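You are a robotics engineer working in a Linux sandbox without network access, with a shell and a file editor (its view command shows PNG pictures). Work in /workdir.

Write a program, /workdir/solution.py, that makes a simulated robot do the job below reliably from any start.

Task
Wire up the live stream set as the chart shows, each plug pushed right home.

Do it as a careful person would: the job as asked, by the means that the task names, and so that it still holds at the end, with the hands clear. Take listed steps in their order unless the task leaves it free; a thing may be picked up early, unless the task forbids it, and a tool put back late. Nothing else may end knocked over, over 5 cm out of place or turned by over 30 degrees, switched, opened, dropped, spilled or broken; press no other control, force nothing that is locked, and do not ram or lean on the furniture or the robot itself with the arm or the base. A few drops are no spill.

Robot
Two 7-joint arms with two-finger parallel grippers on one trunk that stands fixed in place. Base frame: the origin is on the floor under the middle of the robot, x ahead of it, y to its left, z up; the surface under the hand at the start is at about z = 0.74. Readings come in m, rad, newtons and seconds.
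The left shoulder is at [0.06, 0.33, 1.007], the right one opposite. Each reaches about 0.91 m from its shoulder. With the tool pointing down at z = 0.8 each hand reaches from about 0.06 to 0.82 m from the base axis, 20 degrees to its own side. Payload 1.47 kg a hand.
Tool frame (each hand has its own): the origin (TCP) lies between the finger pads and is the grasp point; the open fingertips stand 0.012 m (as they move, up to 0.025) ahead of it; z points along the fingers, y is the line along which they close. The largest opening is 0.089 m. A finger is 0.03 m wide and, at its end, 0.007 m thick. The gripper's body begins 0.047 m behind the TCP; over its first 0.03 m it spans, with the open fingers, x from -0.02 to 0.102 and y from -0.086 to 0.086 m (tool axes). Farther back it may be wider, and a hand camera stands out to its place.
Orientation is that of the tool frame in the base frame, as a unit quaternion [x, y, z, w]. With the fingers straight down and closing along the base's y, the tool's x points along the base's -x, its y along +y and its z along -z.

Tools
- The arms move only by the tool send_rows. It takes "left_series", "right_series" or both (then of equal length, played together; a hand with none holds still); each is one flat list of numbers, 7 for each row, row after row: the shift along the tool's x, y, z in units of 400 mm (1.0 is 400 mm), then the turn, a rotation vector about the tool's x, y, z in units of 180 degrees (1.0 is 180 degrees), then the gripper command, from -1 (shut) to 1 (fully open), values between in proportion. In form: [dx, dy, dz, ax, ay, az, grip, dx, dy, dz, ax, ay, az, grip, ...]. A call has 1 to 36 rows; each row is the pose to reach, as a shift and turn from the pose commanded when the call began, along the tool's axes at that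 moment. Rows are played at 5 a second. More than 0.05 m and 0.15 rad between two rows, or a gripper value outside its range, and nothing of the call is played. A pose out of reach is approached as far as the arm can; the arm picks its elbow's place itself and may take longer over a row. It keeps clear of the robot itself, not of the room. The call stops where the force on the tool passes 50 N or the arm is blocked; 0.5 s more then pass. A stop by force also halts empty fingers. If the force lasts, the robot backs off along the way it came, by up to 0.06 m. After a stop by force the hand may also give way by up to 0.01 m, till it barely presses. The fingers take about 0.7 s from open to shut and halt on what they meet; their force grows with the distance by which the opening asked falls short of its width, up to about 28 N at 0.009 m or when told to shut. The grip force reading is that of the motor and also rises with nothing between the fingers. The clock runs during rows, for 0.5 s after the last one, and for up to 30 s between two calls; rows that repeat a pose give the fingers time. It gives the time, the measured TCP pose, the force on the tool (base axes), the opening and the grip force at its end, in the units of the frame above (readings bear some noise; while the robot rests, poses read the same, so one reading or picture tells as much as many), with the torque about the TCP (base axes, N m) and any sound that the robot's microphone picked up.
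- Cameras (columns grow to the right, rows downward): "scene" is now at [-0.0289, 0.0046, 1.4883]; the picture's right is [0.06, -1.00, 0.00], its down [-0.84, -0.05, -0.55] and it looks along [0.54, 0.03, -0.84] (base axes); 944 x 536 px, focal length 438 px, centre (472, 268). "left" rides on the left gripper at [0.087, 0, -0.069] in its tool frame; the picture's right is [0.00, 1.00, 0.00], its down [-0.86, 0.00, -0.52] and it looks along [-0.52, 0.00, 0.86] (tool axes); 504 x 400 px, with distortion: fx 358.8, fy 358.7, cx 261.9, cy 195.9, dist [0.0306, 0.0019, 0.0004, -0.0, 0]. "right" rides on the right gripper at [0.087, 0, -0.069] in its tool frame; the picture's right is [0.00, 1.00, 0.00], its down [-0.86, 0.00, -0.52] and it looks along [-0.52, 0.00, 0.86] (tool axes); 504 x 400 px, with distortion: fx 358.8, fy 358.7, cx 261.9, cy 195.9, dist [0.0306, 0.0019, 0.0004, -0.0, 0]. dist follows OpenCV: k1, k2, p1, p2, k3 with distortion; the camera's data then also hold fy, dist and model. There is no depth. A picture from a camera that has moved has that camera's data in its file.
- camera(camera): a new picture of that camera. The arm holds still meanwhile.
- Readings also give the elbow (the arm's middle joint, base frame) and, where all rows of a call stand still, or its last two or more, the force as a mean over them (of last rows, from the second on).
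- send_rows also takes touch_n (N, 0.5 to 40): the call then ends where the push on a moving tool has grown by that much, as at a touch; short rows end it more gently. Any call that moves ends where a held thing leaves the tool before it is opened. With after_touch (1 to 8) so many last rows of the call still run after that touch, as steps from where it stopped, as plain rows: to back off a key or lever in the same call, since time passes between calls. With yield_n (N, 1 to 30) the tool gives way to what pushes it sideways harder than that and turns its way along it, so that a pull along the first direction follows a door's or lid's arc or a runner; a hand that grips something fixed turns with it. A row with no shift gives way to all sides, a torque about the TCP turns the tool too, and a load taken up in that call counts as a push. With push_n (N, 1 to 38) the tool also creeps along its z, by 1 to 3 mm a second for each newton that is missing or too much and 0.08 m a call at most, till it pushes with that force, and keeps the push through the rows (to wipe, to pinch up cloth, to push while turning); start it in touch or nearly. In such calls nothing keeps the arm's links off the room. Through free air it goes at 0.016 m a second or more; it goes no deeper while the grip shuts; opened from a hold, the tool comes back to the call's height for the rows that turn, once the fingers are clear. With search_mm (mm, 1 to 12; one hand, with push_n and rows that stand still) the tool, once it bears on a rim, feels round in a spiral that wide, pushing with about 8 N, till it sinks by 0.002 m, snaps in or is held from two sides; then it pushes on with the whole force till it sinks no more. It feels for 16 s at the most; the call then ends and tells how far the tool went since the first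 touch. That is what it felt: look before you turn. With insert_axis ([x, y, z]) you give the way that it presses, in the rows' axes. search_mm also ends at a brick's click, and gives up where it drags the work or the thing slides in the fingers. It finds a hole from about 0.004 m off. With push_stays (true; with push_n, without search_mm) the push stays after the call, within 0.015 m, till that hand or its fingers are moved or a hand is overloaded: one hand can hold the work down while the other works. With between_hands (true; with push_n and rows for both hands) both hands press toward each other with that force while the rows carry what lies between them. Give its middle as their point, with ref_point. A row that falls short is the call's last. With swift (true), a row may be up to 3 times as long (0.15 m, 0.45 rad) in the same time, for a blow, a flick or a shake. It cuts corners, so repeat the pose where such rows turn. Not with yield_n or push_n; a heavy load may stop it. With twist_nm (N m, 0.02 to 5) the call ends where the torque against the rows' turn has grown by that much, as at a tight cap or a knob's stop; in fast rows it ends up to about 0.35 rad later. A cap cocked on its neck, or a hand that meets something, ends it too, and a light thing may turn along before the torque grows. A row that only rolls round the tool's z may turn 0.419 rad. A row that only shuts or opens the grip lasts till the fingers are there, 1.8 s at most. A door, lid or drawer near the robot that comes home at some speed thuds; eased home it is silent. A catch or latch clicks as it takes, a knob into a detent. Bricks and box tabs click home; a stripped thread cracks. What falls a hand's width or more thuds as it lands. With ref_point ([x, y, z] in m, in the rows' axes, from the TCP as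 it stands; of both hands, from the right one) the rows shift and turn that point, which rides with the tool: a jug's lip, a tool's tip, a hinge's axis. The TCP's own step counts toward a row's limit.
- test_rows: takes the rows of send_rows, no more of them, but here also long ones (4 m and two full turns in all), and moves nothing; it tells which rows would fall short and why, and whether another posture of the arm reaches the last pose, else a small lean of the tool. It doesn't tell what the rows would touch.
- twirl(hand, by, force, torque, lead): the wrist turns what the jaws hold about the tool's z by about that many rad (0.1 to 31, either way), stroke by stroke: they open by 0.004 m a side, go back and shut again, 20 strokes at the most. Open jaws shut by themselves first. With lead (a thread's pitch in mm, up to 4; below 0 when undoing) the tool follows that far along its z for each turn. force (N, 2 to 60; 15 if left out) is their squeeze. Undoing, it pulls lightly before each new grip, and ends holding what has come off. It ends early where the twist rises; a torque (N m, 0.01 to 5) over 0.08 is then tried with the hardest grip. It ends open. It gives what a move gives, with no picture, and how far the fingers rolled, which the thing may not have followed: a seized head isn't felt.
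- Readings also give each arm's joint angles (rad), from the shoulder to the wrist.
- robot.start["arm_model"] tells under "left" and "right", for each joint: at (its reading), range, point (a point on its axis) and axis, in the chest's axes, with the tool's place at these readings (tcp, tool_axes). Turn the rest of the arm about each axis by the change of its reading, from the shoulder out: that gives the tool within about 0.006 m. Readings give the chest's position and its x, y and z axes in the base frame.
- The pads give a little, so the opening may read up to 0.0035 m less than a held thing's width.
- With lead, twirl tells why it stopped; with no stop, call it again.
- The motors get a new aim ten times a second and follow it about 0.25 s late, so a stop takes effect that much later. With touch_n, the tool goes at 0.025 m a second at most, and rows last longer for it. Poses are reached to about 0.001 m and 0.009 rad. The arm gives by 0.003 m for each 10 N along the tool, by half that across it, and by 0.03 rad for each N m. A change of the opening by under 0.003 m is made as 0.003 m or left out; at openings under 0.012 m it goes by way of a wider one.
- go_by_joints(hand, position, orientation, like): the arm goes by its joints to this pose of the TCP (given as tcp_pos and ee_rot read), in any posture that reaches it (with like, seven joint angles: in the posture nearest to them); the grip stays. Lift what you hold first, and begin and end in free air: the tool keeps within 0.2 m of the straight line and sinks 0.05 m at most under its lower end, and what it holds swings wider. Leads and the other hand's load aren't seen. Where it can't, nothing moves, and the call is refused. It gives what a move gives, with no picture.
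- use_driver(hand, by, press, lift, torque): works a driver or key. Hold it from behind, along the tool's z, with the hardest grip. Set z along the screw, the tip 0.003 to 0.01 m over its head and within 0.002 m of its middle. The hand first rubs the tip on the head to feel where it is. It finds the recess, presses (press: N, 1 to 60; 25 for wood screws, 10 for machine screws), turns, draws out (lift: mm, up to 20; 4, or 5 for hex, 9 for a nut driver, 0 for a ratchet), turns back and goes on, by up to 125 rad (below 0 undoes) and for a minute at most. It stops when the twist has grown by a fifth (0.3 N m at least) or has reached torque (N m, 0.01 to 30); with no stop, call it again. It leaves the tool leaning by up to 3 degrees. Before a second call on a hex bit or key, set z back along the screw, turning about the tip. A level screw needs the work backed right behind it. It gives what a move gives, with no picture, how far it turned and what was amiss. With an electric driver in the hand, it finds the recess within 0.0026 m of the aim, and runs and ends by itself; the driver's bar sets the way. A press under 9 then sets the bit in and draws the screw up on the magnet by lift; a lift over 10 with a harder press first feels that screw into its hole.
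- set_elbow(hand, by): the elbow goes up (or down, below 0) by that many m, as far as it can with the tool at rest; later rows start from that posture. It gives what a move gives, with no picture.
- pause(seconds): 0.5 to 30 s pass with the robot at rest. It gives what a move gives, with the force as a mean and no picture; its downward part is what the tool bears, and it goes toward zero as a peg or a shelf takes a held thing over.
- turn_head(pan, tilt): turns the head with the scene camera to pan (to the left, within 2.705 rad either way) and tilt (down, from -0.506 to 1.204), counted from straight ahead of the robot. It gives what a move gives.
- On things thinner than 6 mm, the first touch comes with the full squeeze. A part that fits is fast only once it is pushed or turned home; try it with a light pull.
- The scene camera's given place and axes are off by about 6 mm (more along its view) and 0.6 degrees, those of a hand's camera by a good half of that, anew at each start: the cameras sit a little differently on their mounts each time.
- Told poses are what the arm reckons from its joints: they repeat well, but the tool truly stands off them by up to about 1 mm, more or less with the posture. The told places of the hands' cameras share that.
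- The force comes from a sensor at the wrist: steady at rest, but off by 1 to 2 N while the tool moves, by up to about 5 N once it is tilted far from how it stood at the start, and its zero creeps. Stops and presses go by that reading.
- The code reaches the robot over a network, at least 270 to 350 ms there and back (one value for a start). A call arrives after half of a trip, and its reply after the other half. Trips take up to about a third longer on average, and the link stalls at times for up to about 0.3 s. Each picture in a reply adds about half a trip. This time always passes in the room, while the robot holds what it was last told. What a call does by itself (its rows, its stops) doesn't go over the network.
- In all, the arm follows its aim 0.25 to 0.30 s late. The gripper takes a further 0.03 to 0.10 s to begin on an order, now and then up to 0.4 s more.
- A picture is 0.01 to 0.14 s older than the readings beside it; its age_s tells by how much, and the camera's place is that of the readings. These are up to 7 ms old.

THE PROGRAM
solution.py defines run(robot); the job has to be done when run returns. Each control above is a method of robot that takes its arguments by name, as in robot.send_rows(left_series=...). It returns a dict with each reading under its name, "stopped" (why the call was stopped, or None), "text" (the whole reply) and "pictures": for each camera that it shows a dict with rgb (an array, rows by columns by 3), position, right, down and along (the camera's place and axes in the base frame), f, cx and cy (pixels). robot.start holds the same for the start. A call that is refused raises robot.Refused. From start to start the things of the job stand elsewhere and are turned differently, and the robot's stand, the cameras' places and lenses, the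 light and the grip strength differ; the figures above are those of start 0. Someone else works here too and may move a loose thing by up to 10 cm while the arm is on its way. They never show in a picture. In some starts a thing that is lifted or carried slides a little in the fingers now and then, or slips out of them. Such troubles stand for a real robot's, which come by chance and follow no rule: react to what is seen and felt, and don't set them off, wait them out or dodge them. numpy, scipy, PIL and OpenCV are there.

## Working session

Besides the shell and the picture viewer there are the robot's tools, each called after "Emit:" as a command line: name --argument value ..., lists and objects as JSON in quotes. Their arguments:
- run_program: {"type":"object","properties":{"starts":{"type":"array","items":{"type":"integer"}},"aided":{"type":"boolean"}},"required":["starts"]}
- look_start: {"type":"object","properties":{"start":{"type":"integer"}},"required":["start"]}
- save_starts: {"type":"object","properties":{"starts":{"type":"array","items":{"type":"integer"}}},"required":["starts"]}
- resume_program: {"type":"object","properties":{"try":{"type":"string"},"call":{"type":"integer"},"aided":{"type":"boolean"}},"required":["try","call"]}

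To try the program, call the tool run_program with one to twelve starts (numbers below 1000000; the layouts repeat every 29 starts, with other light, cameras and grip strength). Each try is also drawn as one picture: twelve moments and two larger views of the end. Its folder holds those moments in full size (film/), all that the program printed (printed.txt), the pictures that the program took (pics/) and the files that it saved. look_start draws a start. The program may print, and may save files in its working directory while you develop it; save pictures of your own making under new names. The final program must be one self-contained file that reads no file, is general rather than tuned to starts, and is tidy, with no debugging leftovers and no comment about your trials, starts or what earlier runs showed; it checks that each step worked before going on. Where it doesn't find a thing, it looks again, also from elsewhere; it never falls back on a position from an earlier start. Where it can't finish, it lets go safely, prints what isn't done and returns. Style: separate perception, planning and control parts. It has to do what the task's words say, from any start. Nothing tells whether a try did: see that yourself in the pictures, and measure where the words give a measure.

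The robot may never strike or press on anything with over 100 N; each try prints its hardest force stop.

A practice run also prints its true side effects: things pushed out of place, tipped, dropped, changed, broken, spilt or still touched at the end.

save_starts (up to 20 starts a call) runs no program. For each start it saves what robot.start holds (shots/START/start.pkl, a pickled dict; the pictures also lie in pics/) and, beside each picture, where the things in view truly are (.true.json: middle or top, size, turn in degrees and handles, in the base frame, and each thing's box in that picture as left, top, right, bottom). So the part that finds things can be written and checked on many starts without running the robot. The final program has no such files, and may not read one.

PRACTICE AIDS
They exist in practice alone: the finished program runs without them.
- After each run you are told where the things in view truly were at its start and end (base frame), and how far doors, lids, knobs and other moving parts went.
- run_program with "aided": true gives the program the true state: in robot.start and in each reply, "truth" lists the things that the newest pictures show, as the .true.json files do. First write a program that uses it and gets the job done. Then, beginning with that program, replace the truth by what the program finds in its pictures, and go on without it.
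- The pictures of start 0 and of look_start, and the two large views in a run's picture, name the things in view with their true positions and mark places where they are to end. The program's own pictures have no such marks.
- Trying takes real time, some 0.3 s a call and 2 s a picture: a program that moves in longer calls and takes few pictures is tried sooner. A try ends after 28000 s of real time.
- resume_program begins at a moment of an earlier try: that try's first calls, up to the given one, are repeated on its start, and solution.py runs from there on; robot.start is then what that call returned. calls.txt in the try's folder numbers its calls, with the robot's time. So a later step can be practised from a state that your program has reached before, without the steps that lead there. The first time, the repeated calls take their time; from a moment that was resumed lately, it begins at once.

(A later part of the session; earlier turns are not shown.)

```bash
cd /workdir; sed -n 1,420p src/p5_control.py
```

```text
# =============================================================================
# Control
# =============================================================================

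TOOL_IN_HAND = Pose(np.zeros(3), np.diag([-1.0, 1.0, -1.0]))
ROW_UNITS = np.array([0.4] * 3 + [np.pi] * 3)
MAX_ROWS = 36
REST_POSTURE = (-0.1, -0.7, -0.4, 2.55, -0.3, 1.3, -2.2)     # joint angles at the parking place
REACHING_POSTURE = (0.0, 0.4, 0.4, 2.0, -0.15, 1.0, -2.0)    # and with the elbow up and forward
STEADYING_FORCE = 22.0
HOME_GAP = 0.7 * MM          # a plug that is seen nearer than this is home
LOOSENED_GAP = 2.2 * MM      # one that was felt to be home counts as home up to this
MAX_SETBACKS = 12            # for one plug
FAIR_SHOVE = 0.015           # a device that has been pushed farther than this is drawn back
MAX_SHOVE = 0.040            # and one that has gone this far all the same is left alone


class Setback(Exception):
    """A step didn't work out, and the plug has to be taken up anew."""


class Arm:
    """One arm with its gripper and camera."""

    def __init__(self, robot, name):
        self.robot, self.name = robot, name
        self.snapped = False         # whether a plug was heard to snap home
        self.read(robot.start)
        self.aim, self.asked_opening, self.free_force = self.pose, MAX_OPENING, self.force
        self.camera_fix = Pose(np.zeros(3), np.eye(3))
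        self.white, self.view = None, None

    @property
    def load(self):
        """The force with which the hand pushes."""
        return self.free_force - self.force

    def listen(self, reply):
        self.snapped |= "snap" in str(reply.get("heard"))

    def read(self, reply):
        axes = Rotation.from_quat(reply[self.name + "_ee_rot"]).as_matrix()
        self.pose = Pose(np.array(reply[self.name + "_tcp_pos"]), axes) @ TOOL_IN_HAND
        self.force = np.array(reply[self.name + "_contact_force"])
        self.opening = reply[self.name + "_width"]
        self.joints = np.array(reply[self.name + "_joint angles"])
        self.listen(reply)

    def series(self, poses):
        start, grip = self.aim @ TOOL_IN_HAND, 2 * self.asked_opening / MAX_OPENING - 1
        rows = [np.r_[start.change_to(pose @ TOOL_IN_HAND) / ROW_UNITS, grip] for pose in poses]
        return {self.name + "_series": np.concatenate(rows).tolist()}

    def can_reach(self, poses):
        path = interpolate(self.name, [self.aim, *poses], 0.5, 1.5)
        verdict = self.robot.test_rows(**self.series(path))
        trace("      test", self.name, mm(poses[-1].pos), deg(hand_angles(self.name, poses[-1])), verdict["text"][:200])
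        return "every row is in reach" in verdict

    def play(self, poses, **options):
        """Send poses as rows. Returns why the arm was stopped, or None."""
        while poses:
            within = [np.linalg.norm(self.aim.change_to(pose)[3:]) < 2.6 for pose in poses[:MAX_ROWS]]
            count = (within + [False]).index(False)
            reply = self.robot.send_rows(**self.series(poses[:count]), **options)
            self.read(reply)
            trace_reply(self, poses[count - 1], reply)
            if reply["stopped"]:
                self.aim = self.pose
                return reply["stopped"]
            fell_short = "out of reach" in reply["text"]
            self.aim, poses = self.pose if fell_short else poses[count - 1], poses[count:]
        return None

    def move(self, *waypoints, step=0.04, opening=None, settle=1):
        """Go through waypoints in free air. The next move is reckoned from where this one really ends."""
        if opening is not None:
            self.asked_opening = opening
        path = interpolate(self.name, [self.aim, *waypoints], step)
        stopped = self.play(path + path[-1:] * settle)
        if stopped:
            raise Setback(f"the {self.name} hand was stopped: {stopped}")
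        self.aim, self.free_force = self.pose, self.force

    def swing_to(self, pose, posture):
        """Go to a pose by the joints, to get there in about this posture. Where that is refused, stay."""
        tool = pose @ TOOL_IN_HAND
        with suppress(self.robot.Refused):
            self.read(self.robot.go_by_joints(hand=self.name, position=tool.pos.tolist(), like=list(posture),
                                              orientation=Rotation.from_matrix(tool.axes).as_quat().tolist()))
        self.aim = self.pose
        trace("      swung", self.name, mm(self.pose.pos), mm(self.pose.pos - pose.pos), self.joints)

    def mend_posture(self):
        """At the parking place: unwind the shoulder, if it has come round toward where its joints end."""
        if abs(self.joints - REST_POSTURE)[[0, 2]].max() > 0.6:
            self.swing_to(self.aim, REST_POSTURE)

    def feel_through(self, *waypoints, force, step=4 * MM):
        """Go slowly through waypoints, until the hand meets that force. Tells whether it did."""
        return self.play(interpolate(self.name, [self.aim, *waypoints], step), touch_n=force) is not None

    def grip(self, opening):
        self.asked_opening = opening
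        self.play([self.aim] * 3)

    def shift_for(self, force):
        """The change of aim that makes the hand push with this force on what it touches."""
        return arm_give(self.name, self.pose.pos) @ (force - self.load)

    def press_down(self, force):
        """Build up a downward force on what the hand touches. Tells whether that bears it."""
        start = self.pose.pos
        for _ in range(10):
            shift = self.shift_for(-1.15 * force * UP) * [0.4, 0.4, 1.0]      # propped up, the arm is stiffer sideways
            shift *= min(6 * MM / np.linalg.norm(shift), 1.0)
            if self.play(interpolate(self.name, [self.aim, self.aim.shifted(shift)], 2 * MM)):
                return False
            if np.linalg.norm(self.pose.pos - start) > 8 * MM:
                return False
            if -self.load[2] > force:
                break
        return True

    def relax(self):
        """Stop pushing."""
        if np.linalg.norm(self.load) > 3:
            self.play(interpolate(self.name, [self.aim, self.pose], 3 * MM))

    def picture(self):
        reply = self.robot.camera(camera=self.name)
        self.listen(reply)
        return reply["pictures"][self.name]

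    def look(self):
        picture = self.picture()
        self.view = View(picture, told_camera_pose(picture) @ self.camera_fix, self.white)
        self.view.hide_fingers(self.pose @ TOOL_IN_HAND, self.opening)
        trace_view(self.name, self.view, self)
        return self.view

    def calibrate(self):
        """Find how the camera sits on the hand, by looking at the fingers against the table."""
        for x, y in ((0.40, 0.30), (0.43, 0.20), (0.39, 0.38)):
            shots = []
            for opening in (MAX_OPENING, 0.04):
                self.move(level_hand([x, y * SIDE[self.name], 0.83]), opening=opening, settle=4)
                shots.append((self.picture(), self.opening))
            self.white = table_white(shots[0][0])
            told = (self.pose @ TOOL_IN_HAND).inverse() @ told_camera_pose(shots[-1][0])
            mount = calibrate_mount(shots, told)
            trace("calibrate", self.name, mount and mm(mount.pos - told.pos), self.white)
            if mount is not None:
                self.camera_fix = told.inverse() @ mount
                return


class Job:
    """The wiring job, with what is known of the set so far."""

    def __init__(self, robot):
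        self.robot = robot
        self.arms = {name: Arm(robot, name) for name in HANDS}
        self.devices = {}
        self.gaps = {}               # for each plug that is in its socket, how far it is from home
        self.felt_home = set()       # the links whose plugs have snapped in, or have stood the hardest push
        self.loosened = set()        # the links whose plugs were home once, and may not snap again
        self.setbacks, self.regrips = Counter(), Counter()
        self.shoved = Counter()      # for each device, how far it has been pushed back
        self.doubts = []             # plugs at which something went wrong
        self.scene_fix = np.zeros(6)
        self.scene = None

    @property
    def obstacles(self):
        return list(self.devices.values())

    def neighbours(self, link):
        return [device for name, device in self.devices.items() if name != link.device]

    def seat(self, link):
        return self.devices[link.device].seat(link.label)

    def seated(self, link):
        return Plug(link.lead, link.kind, self.seat(link))

    def anchor(self, link):
        return self.seated(link.mate) if link.mate in self.gaps else None

    def empty_links(self, lead):
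        return [link for link in CHART if link.lead == lead and link not in self.gaps]

    def unfinished(self):
        return [link for link in CHART if link not in self.felt_home and self.gaps.get(link, np.inf) >= HOME_GAP]

    def other(self, arm):
        return next(other for other in self.arms.values() if other is not arm)

    # ---- Getting about

    def park(self, arm):
        goal = parking_pose(arm.name)
        if np.linalg.norm(arm.pose.pos - goal.pos) > 0.02:
            arm.move(*route(arm.name, arm.aim, goal, self.obstacles), opening=MAX_OPENING, settle=0)
            arm.mend_posture()

    def travel(self, arm, goal, *beyond, **options):
        self.park(self.other(arm))
        arm.move(*route(arm.name, arm.aim, goal, self.obstacles), *beyond, **options)

    def in_reach(self, arm, poses):
        self.park(self.other(arm))
        return arm.can_reach(poses)

    def let_go(self, arm):
        arm.relax()
        arm.grip(min(max(arm.opening + 0.012, 0.02), MAX_OPENING))
        arm.move(raised(arm.aim), step=0.02, settle=0)

    def withdraw(self, arm):
        """Leave the wiring slowly, and shed a cord that is felt to hang on the fingers."""
        start = arm.aim
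        for twist in (0.0, 0.7, 1.4):
            turned = kept_clear(Pose(start.pos, turn(start.yaw + twist * SIDE[arm.name])), self.obstacles)
            arm.move(turned, opening=MAX_OPENING, settle=4)
            if not arm.feel_through(turned.shifted([min(0.36 - turned.pos[0], 0.0), 0.0, 0.15]), force=4, step=0.02):
                return
            arm.move(turned, opening=0.04)

    # ---- Looking round

    def look_from(self, arm, pose):
        self.travel(arm, pose, opening=MAX_OPENING)
        return arm.look()

    def look_at_scene(self):
        for arm in self.arms.values():
            self.park(arm)
        picture = self.robot.camera(camera="scene")["pictures"]["scene"]
        self.scene = View(picture, told_camera_pose(picture).nudged(self.scene_fix), table_white(picture))
        trace_view("scene", self.scene, None)

    def overviews(self):
        """Views of the table: first the head's of all of it, then the hands' piece by piece."""
        yield self.scene
        for y in (0.40, 0.14, -0.14, -0.40):
            yield self.look_from(self.arms[hand_for((0.0, y))], level_hand([0.40, y, 0.97]))

    def measure(self, rough, nearest=0.06):
        """Take a near look at a device. Tells whether it was found."""
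        middle = rough.front_point(0.0, 0.0)
        for distance, left in ((nearest, 0.0), (nearest + 0.02, 0.04), (nearest + 0.02, -0.04)):
            pose = front_look_pose(middle, rough.yaw / 2, distance, self.obstacles).ahead(0.0, left, 0.01)
            device = measure_device(self.look_from(self.arms[hand_for(middle)], pose), rough, 0.04)
            trace("device", rough.kind.name, dev(rough), dev(device))
            if device is not None:
                self.devices[device.kind.name] = device
                return True
        return False

    def survey(self, names):
        """Find these devices, wherever they stand now."""
        missing = set(names)
        for view in self.overviews():
            rough = {name: device for name, device in find_devices(view).items() if name in missing}
            self.devices.update(rough)
            missing -= {name for name, device in rough.items() if self.measure(device)}
            if view is self.scene and len(rough) == len(DEVICES) and not missing:
                self.scene_fix += scene_correction(view, rough, self.devices)
                trace("scene fix", mm(self.scene_fix[:3]), deg(self.scene_fix[3:]))
            if not missing:
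                return
        raise Setback("not found: " + ", ".join(sorted(missing)))

    def look_round(self):
        """Take a new picture of the whole table, and find again any device that has been moved."""
        before = self.scene
        self.look_at_scene()
        lost = [device.kind.name for device in self.obstacles
                if has_moved(before, self.scene, device) and not self.measure(device, nearest=0.11)]
        if lost:
            self.survey(lost)

    # ---- Choosing a plug

    def loose_plugs(self, view, lead):
        """The plugs of a lead that a view shows outside the sockets, by the link that each is to make."""
        links = self.empty_links(lead)
        matches = find_plugs(view, lead, {link.kind for link in links}, (0.50, 0.0), (0.26, 0.66), 2 * MM)
        matches.sort(key=lambda match: 0.1 * self.doubt(match[1]) - match[0])
        trace("  loose", lead, [(round(score, 2), plug.kind.name, mm(plug.middle[:2]), deg(plug.pose.yaw)) for score, plug in matches[:len(links) + 1]])
        return pair_up(links, [plug for score, plug in matches if score > 0.55], self.devices)

    def doubt(self, plug):
        return sum(other.lead == plug.lead and np.linalg.norm(other.middle - plug.middle) < 0.02
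                   for other in self.doubts)

    def reluctance(self, link, loose, view):
        """Why not to take a plug next: it has given trouble, it is hemmed in, or its cord would hinder others."""
        mate = link.mate
        buried = burying(self.seated(link), loose.get(mate, self.seated(mate)), loose.values())
        out_of_turn = 0.0 if mate in self.gaps else 0.5 if CHART.index(link) < CHART.index(mate) else 1.2
        hemmed_in = min(crowding(view, loose[link]) / 0.04, 1.0)
        errands = [(plug, self.seat(other)) for other, plug in loose.items()]
        fence = fencing(self.seated(link), self.seated(mate), errands) * (5.0 if mate in self.gaps else 1.0)
        trace("  rank", link, "buried %.2f" % buried, "hemmed %.2f" % hemmed_in, "fence", fence)
        trouble = 3 * (self.setbacks[link] // 2)
        return trouble + 4 * hemmed_in + 2 * buried + fence + out_of_turn + 0.02 * CHART.index(link)

    def hide_known(self, view):
        """Hide the devices and the plugs in them, but not the empty sockets, from which a plug may hang."""
        for device in self.obstacles:
            view.hide_device(device, 4 * MM)
        for link in set(CHART) - set(self.gaps):
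            view.hide(self.seated(link).corners(0.012), hidden=False)
        for link, gap in self.gaps.items():
            view.hide(self.seated(link).at(self.seat(link).ahead(-gap)).corners(4 * MM))

    def choose_plug(self, links):
        """The loose plug to go on with, and its link."""
        self.look_round()
        for view in self.overviews():
            self.hide_known(view)
            loose = {link: plug for lead in sorted({link.lead for link in links})
                     for link, plug in self.loose_plugs(view, lead) if link in links}
            if loose:
                link = min(loose, key=lambda link: self.reluctance(link, loose, view))
                return link, loose[link]
        raise Setback("no loose plug is in sight")

    # ---- Picking it up

    def look_about(self, arm, place, offsets):
        return [self.look_from(arm, plug_look_pose(place, offset, self.obstacles)) for offset in offsets]

    def examine(self, arm, rough):
        """Look at a plug from three sides. Returns the views, the plug, and whether they agree on how it lies."""
        kinds = {link.kind for link in self.empty_links(rough.lead)}
        views = self.look_about(arm, rough.middle, PLUG_LOOKS[:1])
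        near = [plug for _, plug in find_plugs(views[0], rough.lead, kinds, rough.middle, (0.02, 0.02), 1 * MM)
                if np.linalg.norm(plug.middle - rough.middle) < 0.03]
        if not near:
            raise Setback("the plug isn't where it was seen")
        views += self.look_about(arm, near[0].middle, PLUG_LOOKS[1:])
        plug = measure_plug(views, near[0], kinds)
        trace("  examined", plug and (plug.kind.name, mm(plug.middle), deg(plug.pose.yaw), "rough off", mm(rough.middle - plug.middle)))
        return views, plug or near[0], plug is not None

    def arms_for(self, link):
        """Both arms, the better for this socket first. A flat plug's hand has to leave the other room on the device."""
        outward = 0.0 if link.kind.is_round else -2 * DEVICES[link.device].socket(link.label).offset
        first = self.arms[hand_for(self.seat(link).ahead(0.0, outward).pos)]
        return first, self.other(first)

    def plan_firm_grasp(self, link, plug, cords):
        """An arm and a grasp with which a plug can be taken and pushed home, or None."""
        seat = self.seat(link)
        for arm, lean in product(self.arms_for(link), LEANS):
            for grasp in firm_grasps(plug, cords, self.obstacles, lean):
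                if self.in_reach(arm, [raised(grasp.pose), grasp.pose, raised(grasp.hand_at(seat)),
                                       *map(grasp.hand_at, rocked_poses(link.kind, seat))]):
                    return arm, grasp
        return None

    def plan_laying_out(self, link, plug, cords, unclear):
        """An arm, a grasp and a place with which a plug can be moved to where it is easier to take, or None.

        If it is unclear how the plug lies, it is taken by its cord and set down aslant, to fall on a broad side.
        """
        slant = 35 * DEG if unclear and not link.kind.is_round else 0.0
        for grasp in loose_grasps(plug, cords, self.obstacles, by_cord=unclear):
            places = resting_places(self.scene, plug, grasp, self.seat(link), self.obstacles, self.anchor(link))
            for place, arm in product(places[:9:4], self.arms_for(link)):
                place = place.rolled(-slant * SIDE[arm.name])
                goal = over_table(grasp.hand_at(place))
                if clearance(goal, 0.03, self.obstacles) > 5 * MM and self.in_reach(arm, [grasp.pose, goal]):
                    return arm, grasp, place
        return None

    def close_on(self, arm, grasp):
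        self.travel(arm, grasp.pose.ahead(0.0, 0.0, 0.025), opening=grasp.opening, settle=2)
        if np.linalg.norm(grasp.pose.to_inner(arm.pose.pos)[:2]) > 5 * MM:
            raise Setback("the hand doesn't get there")
        arm.feel_through(grasp.pose, force=6)
        if arm.pose.pos[2] - grasp.pose.pos[2] > 2 * MM:
            raise Setback("the fingers came down on something")
        arm.grip(0.0)
        trace("  width", mm(arm.opening), "z", mm(arm.pose.pos[2] - grasp.pose.pos[2]))
        if arm.opening < 1 * MM:
            raise Setback("the fingers shut on nothing")

    def pick_up(self, arm, plug, grasp):
        """Take a plug firmly. Returns the grasp as it has turned out."""
        self.close_on(arm, grasp)
        if abs(arm.opening - plug.kind.width) > 1 * MM:
            raise Setback("the fingers didn't shut on the plug alone")
        expected = (arm.pose @ grasp.hold).shifted(UP * (grasp.pose.pos[2] - arm.pose.pos[2]))
        held = measure_held(arm.look(), plug.at(expected), 0.3)
        if held is None:
            raise Setback("the plug isn't seen between the fingers")
        return replace(grasp, hold=arm.pose.inverse() @ held.pose)

    def draw_out(self, arm, plug):
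        arm.move(drawn_out(arm.aim, plug, self.obstacles), step=0.015, settle=0)

    def put_down(self, arm, grasp, place):
        goal = over_table(grasp.hand_at(place))
        self.travel(arm, goal.shifted(0.015 * UP), step=0.025)
        arm.feel_through(goal, force=4)
        self.let_go(arm)

    def lay_out(self, arm, link, plug, views, unclear):
        """Move a plug that can't be taken firmly as it lies: by its body if that is free, else by its cord."""
        cords = cord_tops(views, plug, 0.06)
        plan = self.plan_laying_out(link, plug, cords, unclear)
        if plan is None or not plan[1].free:
            views = views + self.look_about(arm, plug.pose.to_outer([-0.12, 0.0, 0.0]), PLUG_LOOKS)
            cords = cord_tops(views, plug, 0.2)
            plan = self.plan_laying_out(link, plug, cords, unclear)
        if plan is None:
```

```bash
cd /workdir; ls runs/033_start150 runs/033_start150/pics; cat dev/x7.py
```

```text
runs/033_start150:
calls.txt
film
film.png
pics
printed.txt
solution.py

runs/033_start150/pics:
421_scene.json
421_scene.png
422_right.json
422_right.png
423_left.json
423_left.png
434_scene.json
434_scene.png
435_right.json
435_right.png
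436_left.json
436_left.png

def run(robot):
    L, R = Arm(robot, "left"), Arm(robot, "right")
    def show(tag, r):
        print(tag, 'L', mm(r['left_tcp_pos']), r['left_contact_force'], 'R', mm(r['right_tcp_pos']), r['right_contact_force'], r.get('right_ft_torque'), r.get('heard'), r.get('stopped'))
    for i in range(6):
        show('head', robot.turn_head(pan=0.15, tilt=0.75))
    show('pause', robot.pause(seconds=1.0))
    robot.camera(camera="scene"); robot.camera(camera="right"); robot.camera(camera="left")
    L.asked_opening = 0.0
    for i in range(10):
        goal = L.aim.shifted(1.5 * MM * heading(12 * DEG))
        r = robot.send_rows(**L.series([goal])); L.aim = goal
        show('push', r)
    robot.camera(camera="scene"); robot.camera(camera="right"); robot.camera(camera="left")
```

```bash
cd /workdir; sed -n 420,780p src/p5_control.py
```

```text
        if plan is None:
            raise Setback("no hand can take the plug")
        arm, grasp, place = plan
        trace_grasp(link, arm, plug, grasp, place, cords)
        self.close_on(arm, grasp)
        if abs(grasp.hold.pos[0]) < 0.12:
            self.draw_out(arm, plug)
        self.put_down(arm, grasp, place)

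    # ---- Plugging it in

    def sight_socket(self, arm, link, grasp):
        """Carry the plug to its socket, and measure the device from beside it, where the fingers hide little."""
        for left in (0.05, -0.05, 0.07):
            before = self.seat(link).ahead(-link.kind.pin_length - 0.02, left * SIDE[arm.name])
            self.travel(arm, kept_clear(raised(grasp.hand_at(before)), self.obstacles), step=0.03)
            view, known = arm.look(), self.devices[link.device]
            device = measure_device(view, known, 0.11)
            trace("  sight", dev(known), dev(device))
            if device is not None:
                self.devices[link.device] = device
                if np.hypot(device.x - known.x, device.y - known.y) < 0.015:
                    return view
        raise Setback("the socket isn't where it was seen")

    def check_hold(self, arm, link, grasp, view):
        expected = self.seated(link).at(arm.pose @ grasp.hold)
        held = measure_held(view, expected, 2.0)
        if held is None or abs(arm.opening - link.kind.width) > 1 * MM:
            raise Setback("the plug has slipped")
        slid, tipped = np.linalg.norm(held.middle - expected.middle), expected.pose.change_to(held.pose)[4]
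        if slid > 3 * MM or abs(tipped) > 7 * DEG:
            raise Setback("the plug has slid in the fingers")

    def felt_gap(self, arm, link, grasp):
        return -self.seat(link).to_inner((arm.pose @ grasp.hold).pos)[0]

    def watch_gap(self, arm, link, grasp, earlier_gap):
        """Look how far the held plug is from home. A device that can't be made out is taken to have given way."""
        known, earlier, view = self.devices[link.device], arm.view, arm.look()
        ahead, leftward, _ = self.seat(link).to_inner((arm.pose @ grasp.hold).pos)
        device = (track_front(earlier, view, known, link.label, leftward)
                  or refine_front(view, known, (4 * MM, 2.5 * MM), 1 * DEG)[0]
                  or known.moved(max(earlier_gap + ahead, 0.0), 0.0))
        self.devices[link.device] = device
        self.shoved[link.device] += known.frame.to_inner(device.frame.pos)[0]
        felt = self.felt_gap(arm, link, grasp)
        seen = measure_gap(view, self.seated(link), felt, 0.2)
        trace("  watch creep", mm(self.shoved[link.device]), dev(device), "felt", mm(felt), "seen", seen and mm(seen), "snap", arm.snapped)
        return felt if seen is None else seen

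    def push(self, arm, link, grasp, effort, force, advance, swings):
        seat = self.seat(link)
        crept = seat.pos[2] - (arm.pose @ grasp.hold).pos[2]      # a plug that is borne down on creeps up the pads
        grasp = replace(grasp, hold=grasp.hold.shifted(crept * UP))
        load = arm.shift_for(force * seat.axes[:, 0] - effort.bearing_on(link.kind) * UP)
        poses = stroke(link.kind, arm.aim @ grasp.hold, load, advance, swings, effort.rocking)
        if arm.play([grasp.hand_at(pose) for pose in poses]):
            raise Setback("the push was stopped")

    def work_in(self, arm, link, grasp, effort, gap):
        """Rock and push the held plug on till it snaps home or sticks, or something gives way. Returns the gap left."""
        start, lowest, level = self.seat(link).pos, arm.pose.pos[2] - max(effort.creep, 3 * MM), 0
        progress = 4 * MM if link.kind.is_round and effort is GENTLE else 1 * MM
        for _ in range(10):
            advance = np.clip(progress, 0.0, max(gap, 0.0)) + 0.8 * MM
            self.push(arm, link, grasp, effort, effort.forces[level], advance, 3)
            if arm.snapped:
                self.push(arm, link, grasp, effort, min(np.linalg.norm(arm.load), effort.forces[0]), 0.8 * MM, 1)
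            before, gap = gap, self.watch_gap(arm, link, grasp, gap)
            progress = before - gap
            level += progress < 0.5 * MM
            gave_way = np.linalg.norm(self.seat(link).pos - start) > effort.creep or arm.pose.pos[2] < lowest
            if arm.snapped or level == len(effort.forces) or gave_way or gap < -2.5 * MM:
                break
        if arm.snapped or (effort is STEADIED and level == len(effort.forces) and gap < 1.5 * MM):
            self.felt_home.add(link)
        return gap

    def steadying_plans(self, arm, link, grasp, gap):
        """How far to roll the held plug away from the other hand, and the way on which that can get onto the device."""
        helper, device = self.other(arm), self.devices[link.device]
        for roll in np.array((0.45, 0.25, 0.0) if link.kind.is_round else (0.0,)) * SIDE[helper.name]:
            home = self.seat(link).rolled(roll)
            pushed = (home.ahead(-gap), *rocked_poses(link.kind, home, STEADIED.rocking))
            poses = [grasp.hand_at(pose) for pose in pushed]
            room = min(clearance(pose, link.kind.width, self.neighbours(link)) for pose in poses)
            if roll == 0 or (room > 5 * MM and arm.can_reach(poses)):
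                taken = np.vstack([pose.to_outer(hand_points(link.kind.width)) for pose in poses])
                ways = steadying_ways(helper.name, helper.aim, device, link.label, self.obstacles, taken)
                for way in islice(ways, 20):
                    if helper.can_reach([*interpolate(helper.name, way, 0.08, 0.25), way[-1].shifted(-0.015 * UP)]):
                        trace_hold(link, helper, device, roll, way[-1], taken)
                        yield roll, way

    def roll_plug(self, arm, grasp, angle):
        if angle:
            plug = arm.aim @ grasp.hold
            arm.play([grasp.hand_at(plug.rolled(part)) for part in np.linspace(0.0, angle, 6)])

    def steady(self, helper, way):
        """Set a hand's shut fingers on a device and press it onto the table. Tells whether that worked."""
        _, ready, beside, hover, pose = way
        helper.move(ready, opening=0.0, settle=2)
        touched = helper.feel_through(beside, hover, force=8, step=0.02)
        if touched or np.linalg.norm(helper.pose.pos - hover.pos) > 4 * MM:
            return False
        helper.free_force = helper.force
        helper.feel_through(pose.shifted(-8 * MM * UP), force=4)
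        trace("  steady touch", mm(helper.pose.pos - pose.pos))
        return abs(helper.pose.pos[2] - pose.pos[2]) < 6 * MM and helper.press_down(STEADYING_FORCE)

    def leave_device(self, helper, way):
        """Go back along a way, from the place on it that the hand is nearest to."""
        helper.relax()
        nearest = min(range(len(way) - 1), key=lambda index: np.linalg.norm(way[index].pos - helper.pose.pos))
        helper.move(way[nearest], step=0.01, settle=0)
        if nearest:
            helper.move(*way[nearest - 1::-1], step=0.03, settle=0)

    def work_steadied(self, arm, link, grasp, gap):
        """Push the held plug on while the other hand holds its device. Returns the gap left, or None if it can't."""
        helper = self.other(arm)
        helper.swing_to(waiting_pose(helper.name, self.devices[link.device], self.obstacles), REACHING_POSTURE)
        for roll, way in islice(self.steadying_plans(arm, link, grasp, gap), 3):
            self.roll_plug(arm, grasp, roll)
            try:
                if self.steady(helper, way):
                    return self.work_in(arm, link, grasp, STEADIED, gap)
            finally:
                arm.relax()
                self.leave_device(helper, way)
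                self.roll_plug(arm, grasp, -roll)
        return None

    def haul_back(self, arm, link, grasp, gap):
        """Draw a device back to its place by the held plug, for as long as that sticks in it. Returns the gap."""
        widest = gap + 1.5 * MM
        arm.relax()
        for _ in range(int(self.shoved[link.device] / (3 * MM))):
            arm.play(interpolate(arm.name, [arm.aim, arm.aim.shifted(-3 * MM * self.seat(link).axes[:, 0])], 1 * MM))
            gap = self.watch_gap(arm, link, grasp, gap)
            if gap > widest or np.linalg.norm(arm.load) > 9:
                break
        arm.relax()
        return gap

    def work_home(self, arm, link, grasp):
        """Push the held plug home, if need be while the other hand holds its device. Returns the gap that is left."""
        gap = self.work_in(arm, link, grasp, GENTLE, self.felt_gap(arm, link, grasp))
        if link in self.felt_home or not has_entered(link.kind, gap) or (link in self.loosened and gap < 0.3 * MM):
            return gap
        if self.shoved[link.device] > FAIR_SHOVE:
            trace("  HAUL")
            gap = self.haul_back(arm, link, grasp, gap)
        trace("  DOWN")
        gap = self.work_in(arm, link, grasp, BEARING_DOWN, gap)
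        binds = link.kind.is_round and stays_in(link.kind, gap)      # a new grip frees it sooner than force does
        if link in self.felt_home or (binds and self.regrips[link] % 2 == 0):
            return gap
        arm.relax()
        grasp = replace(grasp, hold=arm.pose.inverse() @ self.seat(link).ahead(-gap))
        left = self.work_steadied(arm, link, grasp, gap)
        self.park(self.other(arm))
        if left is None:
            trace("  UNSTEADIED")
            return gap if binds else self.work_in(arm, link, grasp, UNSTEADIED, gap)
        return left

    def draw_back(self, arm, link, grasp):
        """Draw the held plug clear of its socket. Tells whether it came, and wasn't held fast there."""
        arm.relax()
        back = link.kind.pin_length + 13 * MM - self.felt_gap(arm, link, grasp)
        return back <= 0 or not arm.feel_through(arm.aim.shifted(-back * self.seat(link).axes[:, 0]), force=5)

    def plug_in(self, arm, link, grasp):
        kind, sighted = link.kind, None
        for offset in AIM_OFFSETS:
            way = []
            if sighted is None or np.linalg.norm(self.seat(link).pos - sighted) > 2 * MM:
                self.check_hold(arm, link, grasp, self.sight_socket(arm, link, grasp))
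                sighted = self.seat(link).pos
                way.append(raised(grasp.hand_at(self.seat(link).ahead(-kind.pin_length - 13 * MM))))
            far, near, close, home = (grasp.hand_at(self.seat(link).ahead(-gap, *offset))
                                      for gap in (*(kind.pin_length + np.array([13, 6, 3]) * MM), 0.0))
            arm.move(*way, far, near, step=0.02, settle=2)
            self.check_hold(arm, link, grasp, arm.look())
            arm.snapped = False
            arm.feel_through(close, home, force=6)
            if abs(arm.opening - kind.width) > 1.5 * MM:
                raise Setback("the plug has slipped")
            gap = self.felt_gap(arm, link, grasp)
            trace("  touch", mm(offset), "depth", mm(kind.pin_length - gap), "at", mm(self.seat(link).to_inner((arm.pose @ grasp.hold).pos)))
            if has_entered(kind, gap) or kind is USB_C:
                gap = self.work_home(arm, link, grasp)
            if link in self.felt_home or stays_in(kind, gap) or not self.draw_back(arm, link, grasp):
                self.gaps[link] = 0.0 if link in self.felt_home else max(gap, HOME_GAP)
                self.let_go(arm)
                return
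        raise Setback("the plug doesn't find the socket")

    def lay_aside(self, arm, link, grasp):
        """Put a plug that is still in the fingers back on the table, unless it sticks in its socket."""
        if arm.opening < 6 * MM:
            return
        if self.draw_back(arm, link, grasp):
            anchor = self.anchor(link)
            places = resting_places(self.scene, self.seated(link), grasp, self.seat(link), self.obstacles, anchor)
            self.put_down(arm, grasp, places[0] if places else grasp.pose @ grasp.hold)
        else:
            self.gaps[link] = max(self.felt_gap(arm, link, grasp), HOME_GAP)

    def connect(self, link, rough):
        """Take a loose plug to its socket."""
        looker = self.arms[hand_for(self.seat(link).pos + rough.middle)]
        views, plug, measured = self.examine(looker, rough)
        if plug.kind is not link.kind:
            link = next(other for other in self.empty_links(link.lead) if other.kind is plug.kind)
        cords, unclear = cord_tops(views, plug, 0.06), not measured or self.doubt(rough) % 3 == 2
        plan = None if unclear else self.plan_firm_grasp(link, plug, cords)
        if plan is None:
            self.lay_out(looker, link, plug, views, unclear)
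            raise Setback("the plug had to be laid out first")
        arm, grasp = plan
        trace_grasp(link, arm, plug, grasp, None, cords)
        grasp = self.pick_up(arm, plug, grasp)
        if would_hook(plug, cords):
            trace("  WOULD HOOK")
            self.draw_out(arm, plug)
        try:
            self.plug_in(arm, link, grasp)
        except Setback:
            self.lay_aside(arm, link, grasp)
            raise

    # ---- Checking

    def inspect(self, link):
        """Look how far a plug is in its socket, and note it."""
        for distance, left in ((0.03, 0.0), (0.04, 0.04), (0.04, -0.04)):
            seat = self.seat(link)
            pose = front_look_pose(seat.ahead(0.0, left).pos, seat.yaw, distance, self.obstacles)
            view = self.look_from(self.arms[hand_for(seat.pos)], pose)
            device = measure_device(view, self.devices[link.device], 0.03)
            trace("inspect", link, dev(self.devices[link.device]), dev(device))
            if device is None:
                continue
            self.devices[link.device] = device
            gaps = (measure_gap(view, self.seated(link), expected, 0.38)
                    for expected in (self.gaps[link], *np.arange(0.0, link.kind.pin_length, 4 * MM)))
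            gap = next((gap for gap in gaps if gap is not None), None)
            if gap is not None:
                self.gaps[link] = max(gap, 0.0)
                if gap > LOOSENED_GAP and link in self.felt_home:
                    self.felt_home.remove(link)
                    self.loosened.add(link)
                return
        if device is None:
            raise Setback("the socket can't be seen")
        del self.gaps[link]
        self.felt_home.discard(link)

    def press_again(self, link):
        """Grip a plug that is partly in its socket, and work it home."""
        self.inspect(link)
        if link not in self.gaps or self.shoved[link.device] > MAX_SHOVE:
            return
        if self.gaps[link] < HOME_GAP and self.regrips[link] > 1:
            return
        self.regrips[link] += 1
        arm, plug = self.arms_for(link)[0], self.seat(link).ahead(-self.gaps[link])
        for lean in LEANS:
            grasp = socket_grasp(link.kind, plug, lean)
            if self.in_reach(arm, [grasp.hand_at(pose) for pose in rocked_poses(link.kind, self.seat(link))]):
                break
        self.close_on(arm, grasp)
        arm.snapped = False
        arm.look()
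        self.gaps[link] = max(self.work_home(arm, link, grasp), HOME_GAP)
        self.let_go(arm)

    # ---- The whole job

    def attempt(self, links, action, *arguments):
        """Do a step for some links and return its result. After a setback, count it and free the hands."""
        try:
            return action(*arguments)
        except (Setback, self.robot.Refused) as setback:
            trace("SETBACK", [str(link) for link in links], setback)
            self.setbacks.update(links)
            self.free_hands()
        return None

    def free_hands(self):
        for arm in self.arms.values():
            if arm.pose.pos[2] < TRAVEL_Z - 5 * MM or arm.asked_opening == 0.0:
                self.let_go(arm)
            if arm.asked_opening < MAX_OPENING:
                self.withdraw(arm)

    def step(self, links):
        """Bring one of these links nearer to being made."""
        started = [link for link in links if link in self.gaps]
        if started:
            self.setbacks[started[0]] += 2
            self.attempt([], self.press_again, started[0])
            return
        choice = self.attempt(links, self.choose_plug, links)
        if choice is not None:
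            link, plug = choice
            trace("NEXT", link)
            self.attempt([link], self.connect, link, plug)
            self.doubts.append(plug)

    def prepare(self):
        self.robot.turn_head(pan=0.0, tilt=0.9)
        for arm in self.arms.values():
            arm.move(level_hand([0.38, 0.30 * SIDE[arm.name], 0.98]), settle=0)
        for arm in self.arms.values():
            arm.calibrate()
        self.look_at_scene()
        self.survey(DEVICES)

    def stand_clear(self):
        self.free_hands()
        for arm in self.arms.values():
            self.park(arm)

    def do(self):
        self.prepare()
        checked = False
        while True:
            links = [link for link in self.unfinished() if self.setbacks[link] < MAX_SETBACKS]
            if links:
                self.step(links)
                checked = False
            elif checked:
                return
            else:
                self.attempt([], self.look_round)
                for link in sorted(self.gaps, key=lambda link: -self.seat(link).pos[1]):
                    self.attempt([link], self.inspect, link)
                checked = True


def run(robot):
    job = Job(robot)
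    for stage in (job.do, job.stand_clear):
        try:
            stage()
        except (Setback, robot.Refused) as trouble:
            print("Stopped:", trouble)
    for link in job.unfinished():
        print("Not done:", link)
```

```bash
cd /workdir; cat src/p0_models.py
```

```text
"""Wire up the live stream set as its chart shows, each plug pushed right home.

The file has four parts: models (what the things look like), perception
(pictures in, poses out), planning (geometry only) and control (robot moves).
Lengths are in metres and angles in radians unless a name says otherwise.
"""
from collections import Counter
from contextlib import suppress
from dataclasses import dataclass, replace
from functools import cached_property, lru_cache
from itertools import islice, permutations, product

import cv2
import numpy as np
from PIL import Image, ImageDraw, ImageFont
from scipy.ndimage import map_coordinates
from scipy.optimize import least_squares
from scipy.spatial import KDTree
from scipy.spatial.transform import Rotation

# =============================================================================
# Models
# =============================================================================

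MM = 1e-3
DEG = np.pi / 180
UP = np.array([0.0, 0.0, 1.0])
TABLE_Z = 0.74
HANDS = ("left", "right")
SIDE = {"left": 1.0, "right": -1.0}
SHOULDER = {hand: np.array([0.06, 0.33 * side, 1.007]) for hand, side in SIDE.items()}

MAX_OPENING = 0.089
FINGER_LENGTH = 0.025        # from the TCP to the tips of nearly shut fingers
FINGER_WIDTH = 0.030
FINGER_THICKNESS = 0.007
FINGER_END = {0.089: 9.63 * MM, 0.040: 21.51 * MM, 0.015: 22.5 * MM}   # as seen, along tool z, by opening
# A finger and its linkage as boxes, in mm: across its width, out from its pad, back from its end.
FINGER_BOXES = (((-16, 16), (0, 7.5), (0, 40)), ((-8, 8), (0, 14.5), (11, 50)),
                ((-8, 9), (4, 23), (46, 60)), ((-8, 8), (6, 34), (60, 80)))
# The outline of a finger's linkage, as its camera sees it; measured in the same way.
LINKAGE_OUTLINE = ((9, 6, 33), (9, 16, 34), (9, 19, 39), (9, 26, 50), (9, 6, 50))


@dataclass(frozen=True)
class PlugKind:
    """A plug's shape. Its frame sits at the shoulder, x along the pin, z up."""
    name: str
    length: float
    width: float
    height: float
    rounding: float
    pin_length: float
    pin_width: float
    pin_height: float

    @property
    def is_round(self):
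        return self.width == self.height


JACK = PlugKind("jack", *np.array([35.0, 15.0, 15.0, 0.2, 30.0, 6.35, 6.35]) * MM)
MINI_JACK = PlugKind("mini jack", *np.array([27.3, 12.0, 12.0, 0.2, 14.0, 3.5, 3.5]) * MM)
BARREL = PlugKind("barrel", *np.array([29.0, 13.0, 13.0, 0.2, 9.5, 5.5, 5.5]) * MM)
USB_A = PlugKind("USB-A", *np.array([31.6, 18.0, 10.2, 2.4, 8.0, 12.0, 4.5]) * MM)
USB_C = PlugKind("USB-C", *np.array([27.4, 14.0, 9.6, 2.3, 6.0, 8.3, 2.5]) * MM)
SLEEVE_LENGTH = 11 * MM      # strain relief behind a plug's body
SLEEVE_RADII = (4.1 * MM, 2.9 * MM)
CORD_WIDTH, CORD_LENGTH = 4 * MM, 0.38
LEAD_COLOURS = {"purple": (0.71, 0.50, 1.0), "red": (1.0, 0.34, 0.31), "green": (0.45, 1.0, 0.63),
                "blue": (0.30, 0.54, 1.0), "yellow": (1.0, 0.84, 0.22)}


@dataclass(frozen=True)
class Socket:
    label: str
    kind: PlugKind
    offset: float            # to the right of the front's middle
    label_size: tuple        # width and height of its lettering, in mm


@dataclass(frozen=True)
class DeviceKind:
    name: str
    width: float
    depth: float
    fittings: tuple          # what stands on its base: from and to how far behind the front, width, height
    name_width_mm: float
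    colour: tuple            # of the front, relative to the table top
    sockets: tuple

    def socket(self, label):
        return next(s for s in self.sockets if s.label == label)


DEVICES = {d.name: d for d in (
    DeviceKind("microphone", 0.100, 0.11, ((0.04, 0.11, 0.06, 0.25),), 72.6, (0.98, 0.77, 0.76), (
        Socket("OUT", JACK, 0.0, (26.7, 8.9)),)),
    DeviceKind("mixer", 0.185, 0.12, ((0.019, 0.044, 0.154, 0.07), (0.064, 0.082, 0.14, 0.082)),
               33.6, (0.25, 0.25, 0.26), (
        Socket("MIC", JACK, -66 * MM, (22.3, 9.1)),
        Socket("EAR", MINI_JACK, -22 * MM, (26.0, 9.1)),
        Socket("POWER", USB_C, 22 * MM, (33.1, 6.7)),
        Socket("LIVE", MINI_JACK, 66 * MM, (27.5, 9.1)))),
    DeviceKind("charger", 0.145, 0.12, (), 53.4, (0.71, 0.72, 0.75), (
        Socket("SOUND", USB_A, -46 * MM, (34.6, 7.0)),
        Socket("PHONE", USB_A, 0.0, (33.8, 7.0)),
        Socket("LAMP", BARREL, 46 * MM, (33.7, 8.5)))),
    DeviceKind("phone dock", 0.110, 0.12, ((0.06, 0.12, 0.08, 0.21),), 72.3, (0.86, 0.84, 0.83), (
        Socket("AUDIO", MINI_JACK, -24 * MM, (34.7, 7.7)),
        Socket("POWER", USB_C, 24 * MM, (33.1, 6.7)))),
    DeviceKind("ring light", 0.110, 0.13, ((0.04, 0.13, 0.20, 0.38),), 61.1, (0.48, 0.71, 0.70), (
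        Socket("POWER", BARREL, 0.0, (33.1, 6.7)),)),
)}
FRONT_BOTTOM, FRONT_TOP = 5.2 * MM, 65 * MM      # heights above the table
NAME_HEIGHT, SOCKET_HEIGHT, LABEL_HEIGHT = 12.6 * MM, 34 * MM, 53.8 * MM
PLATE_SIZE = (22.4 * MM, 17 * MM)
HOLE_MARGIN = 0.6 * MM


@dataclass(frozen=True)
class Link:
    """One end of a lead, and the socket that it belongs in."""
    lead: str
    device: str
    label: str

    @property
    def kind(self):
        return DEVICES[self.device].socket(self.label).kind

    @property
    def mate(self):
        """The link at the lead's other end."""
        return next(other for other in CHART if other.lead == self.lead and other != self)

    def __str__(self):
        return f"{self.lead} lead to {self.device} {self.label}"


# The chart. Short spans and inner ends come first, so that the wiring stays out of the hands' way.
CHART = (Link("purple", "mixer", "MIC"), Link("purple", "microphone", "OUT"),
         Link("red", "charger", "SOUND"), Link("red", "mixer", "POWER"),
         Link("blue", "charger", "PHONE"), Link("blue", "phone dock", "POWER"),
         Link("yellow", "charger", "LAMP"), Link("yellow", "ring light", "POWER"),
         Link("green", "mixer", "LIVE"), Link("green", "phone dock", "AUDIO"))


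def unit(vector):
    return vector / np.linalg.norm(vector, axis=-1, keepdims=True)


def wrap(angle):
    return (angle + np.pi) % (2 * np.pi) - np.pi


def heading(yaw):
    return np.array([np.cos(yaw), np.sin(yaw), 0.0])


def turn(yaw=0.0, pitch=0.0, roll=0.0):
    """Rotation matrix; a positive pitch dips the x axis."""
    return Rotation.from_euler("ZYX", [yaw, pitch, roll]).as_matrix()


def box_corners(*ranges):
    return np.stack(np.meshgrid(*ranges), axis=-1).reshape(-1, 3)


def box_points(ranges, counts):
    """A grid of points that fills a box, with so many along each axis."""
    return box_corners(*(np.linspace(*ends, count) for ends, count in zip(ranges, counts)))


@dataclass(frozen=True, eq=False)
class Pose:
    """A frame: its origin and its axes (the columns)."""
    pos: np.ndarray
    axes: np.ndarray

    def __matmul__(self, other):
        return Pose(self.to_outer(other.pos), self.axes @ other.axes)

    def inverse(self):
        return Pose(-self.pos @ self.axes, self.axes.T)

    def to_outer(self, points):
        return self.pos + np.asarray(points) @ self.axes.T

    def to_inner(self, points):
        return (np.asarray(points) - self.pos) @ self.axes

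    def shifted(self, step):
        return Pose(self.pos + step, self.axes)

    def ahead(self, distance, left=0.0, up=0.0):
        return Pose(self.to_outer([distance, left, up]), self.axes)

    def nudged(self, change):
        """Shifted and turned by six numbers along its own axes."""
        return self @ Pose(np.asarray(change[:3], float), Rotation.from_rotvec(change[3:]).as_matrix())

    def rolled(self, angle):
        return self.nudged([0.0, 0.0, 0.0, angle, 0.0, 0.0])

    def change_to(self, other):
        """The six numbers that nudge this pose onto the other."""
        return np.r_[self.to_inner(other.pos), Rotation.from_matrix(self.axes.T @ other.axes).as_rotvec()]

    @property
    def yaw(self):
        return float(np.arctan2(self.axes[1, 0], self.axes[0, 0]))


@dataclass(frozen=True, eq=False)
class Device:
    """A device on the table: the middle of its front and the way into it."""
    kind: DeviceKind
    x: float
    y: float
    yaw: float

    def front_point(self, right, height):
        right, height = np.broadcast_arrays(right, height)
        return (np.array([self.x, self.y, TABLE_Z]) + right[..., None] * heading(self.yaw - np.pi / 2)
                + height[..., None] * UP)

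    def seat(self, label):
        """The pose of a plug that is right home in this socket."""
        return Pose(self.front_point(self.kind.socket(label).offset, SOCKET_HEIGHT), turn(self.yaw))

    def moved(self, ahead, left):
        return Device(self.kind, *self.frame.ahead(ahead, left).pos[:2], self.yaw)

    @cached_property
    def frame(self):
        return Pose(self.front_point(0.0, 0.0), turn(self.yaw))

    @cached_property
    def boxes(self):
        """The base and then its fittings, each as its lowest and highest corner in the device's frame."""
        parts = ((0.0, self.kind.depth, self.kind.width, FRONT_TOP), *self.kind.fittings)
        return np.array([[(near, -width / 2, 0.0), (far, width / 2, height)] for near, far, width, height in parts])

    def distance(self, points):
        """How far the nearest of some points is from the device."""
        local = self.frame.to_inner(points)
        return min(np.linalg.norm(local - np.clip(local, low, high), axis=-1).min() for low, high in self.boxes)
```

```bash
cd /workdir; python3 -c "
from PIL import Image
ims=[Image.open('runs/033_start150/pics/'+n) for n in ['421_scene.png','422_right.png','423_left.png']]
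s=ims[0].crop((250,60,750,400)).resize((1500,1020),Image.LANCZOS)
W=Image.new('RGB',(1512,1020+600))
W.paste(s,(0,0)); W.paste(ims[1].resize((756,600)),(0,1020)); W.paste(ims[2].resize((756,600)),(756,1020))
W.save('v/a.png')"
```

```text
(no output)
```

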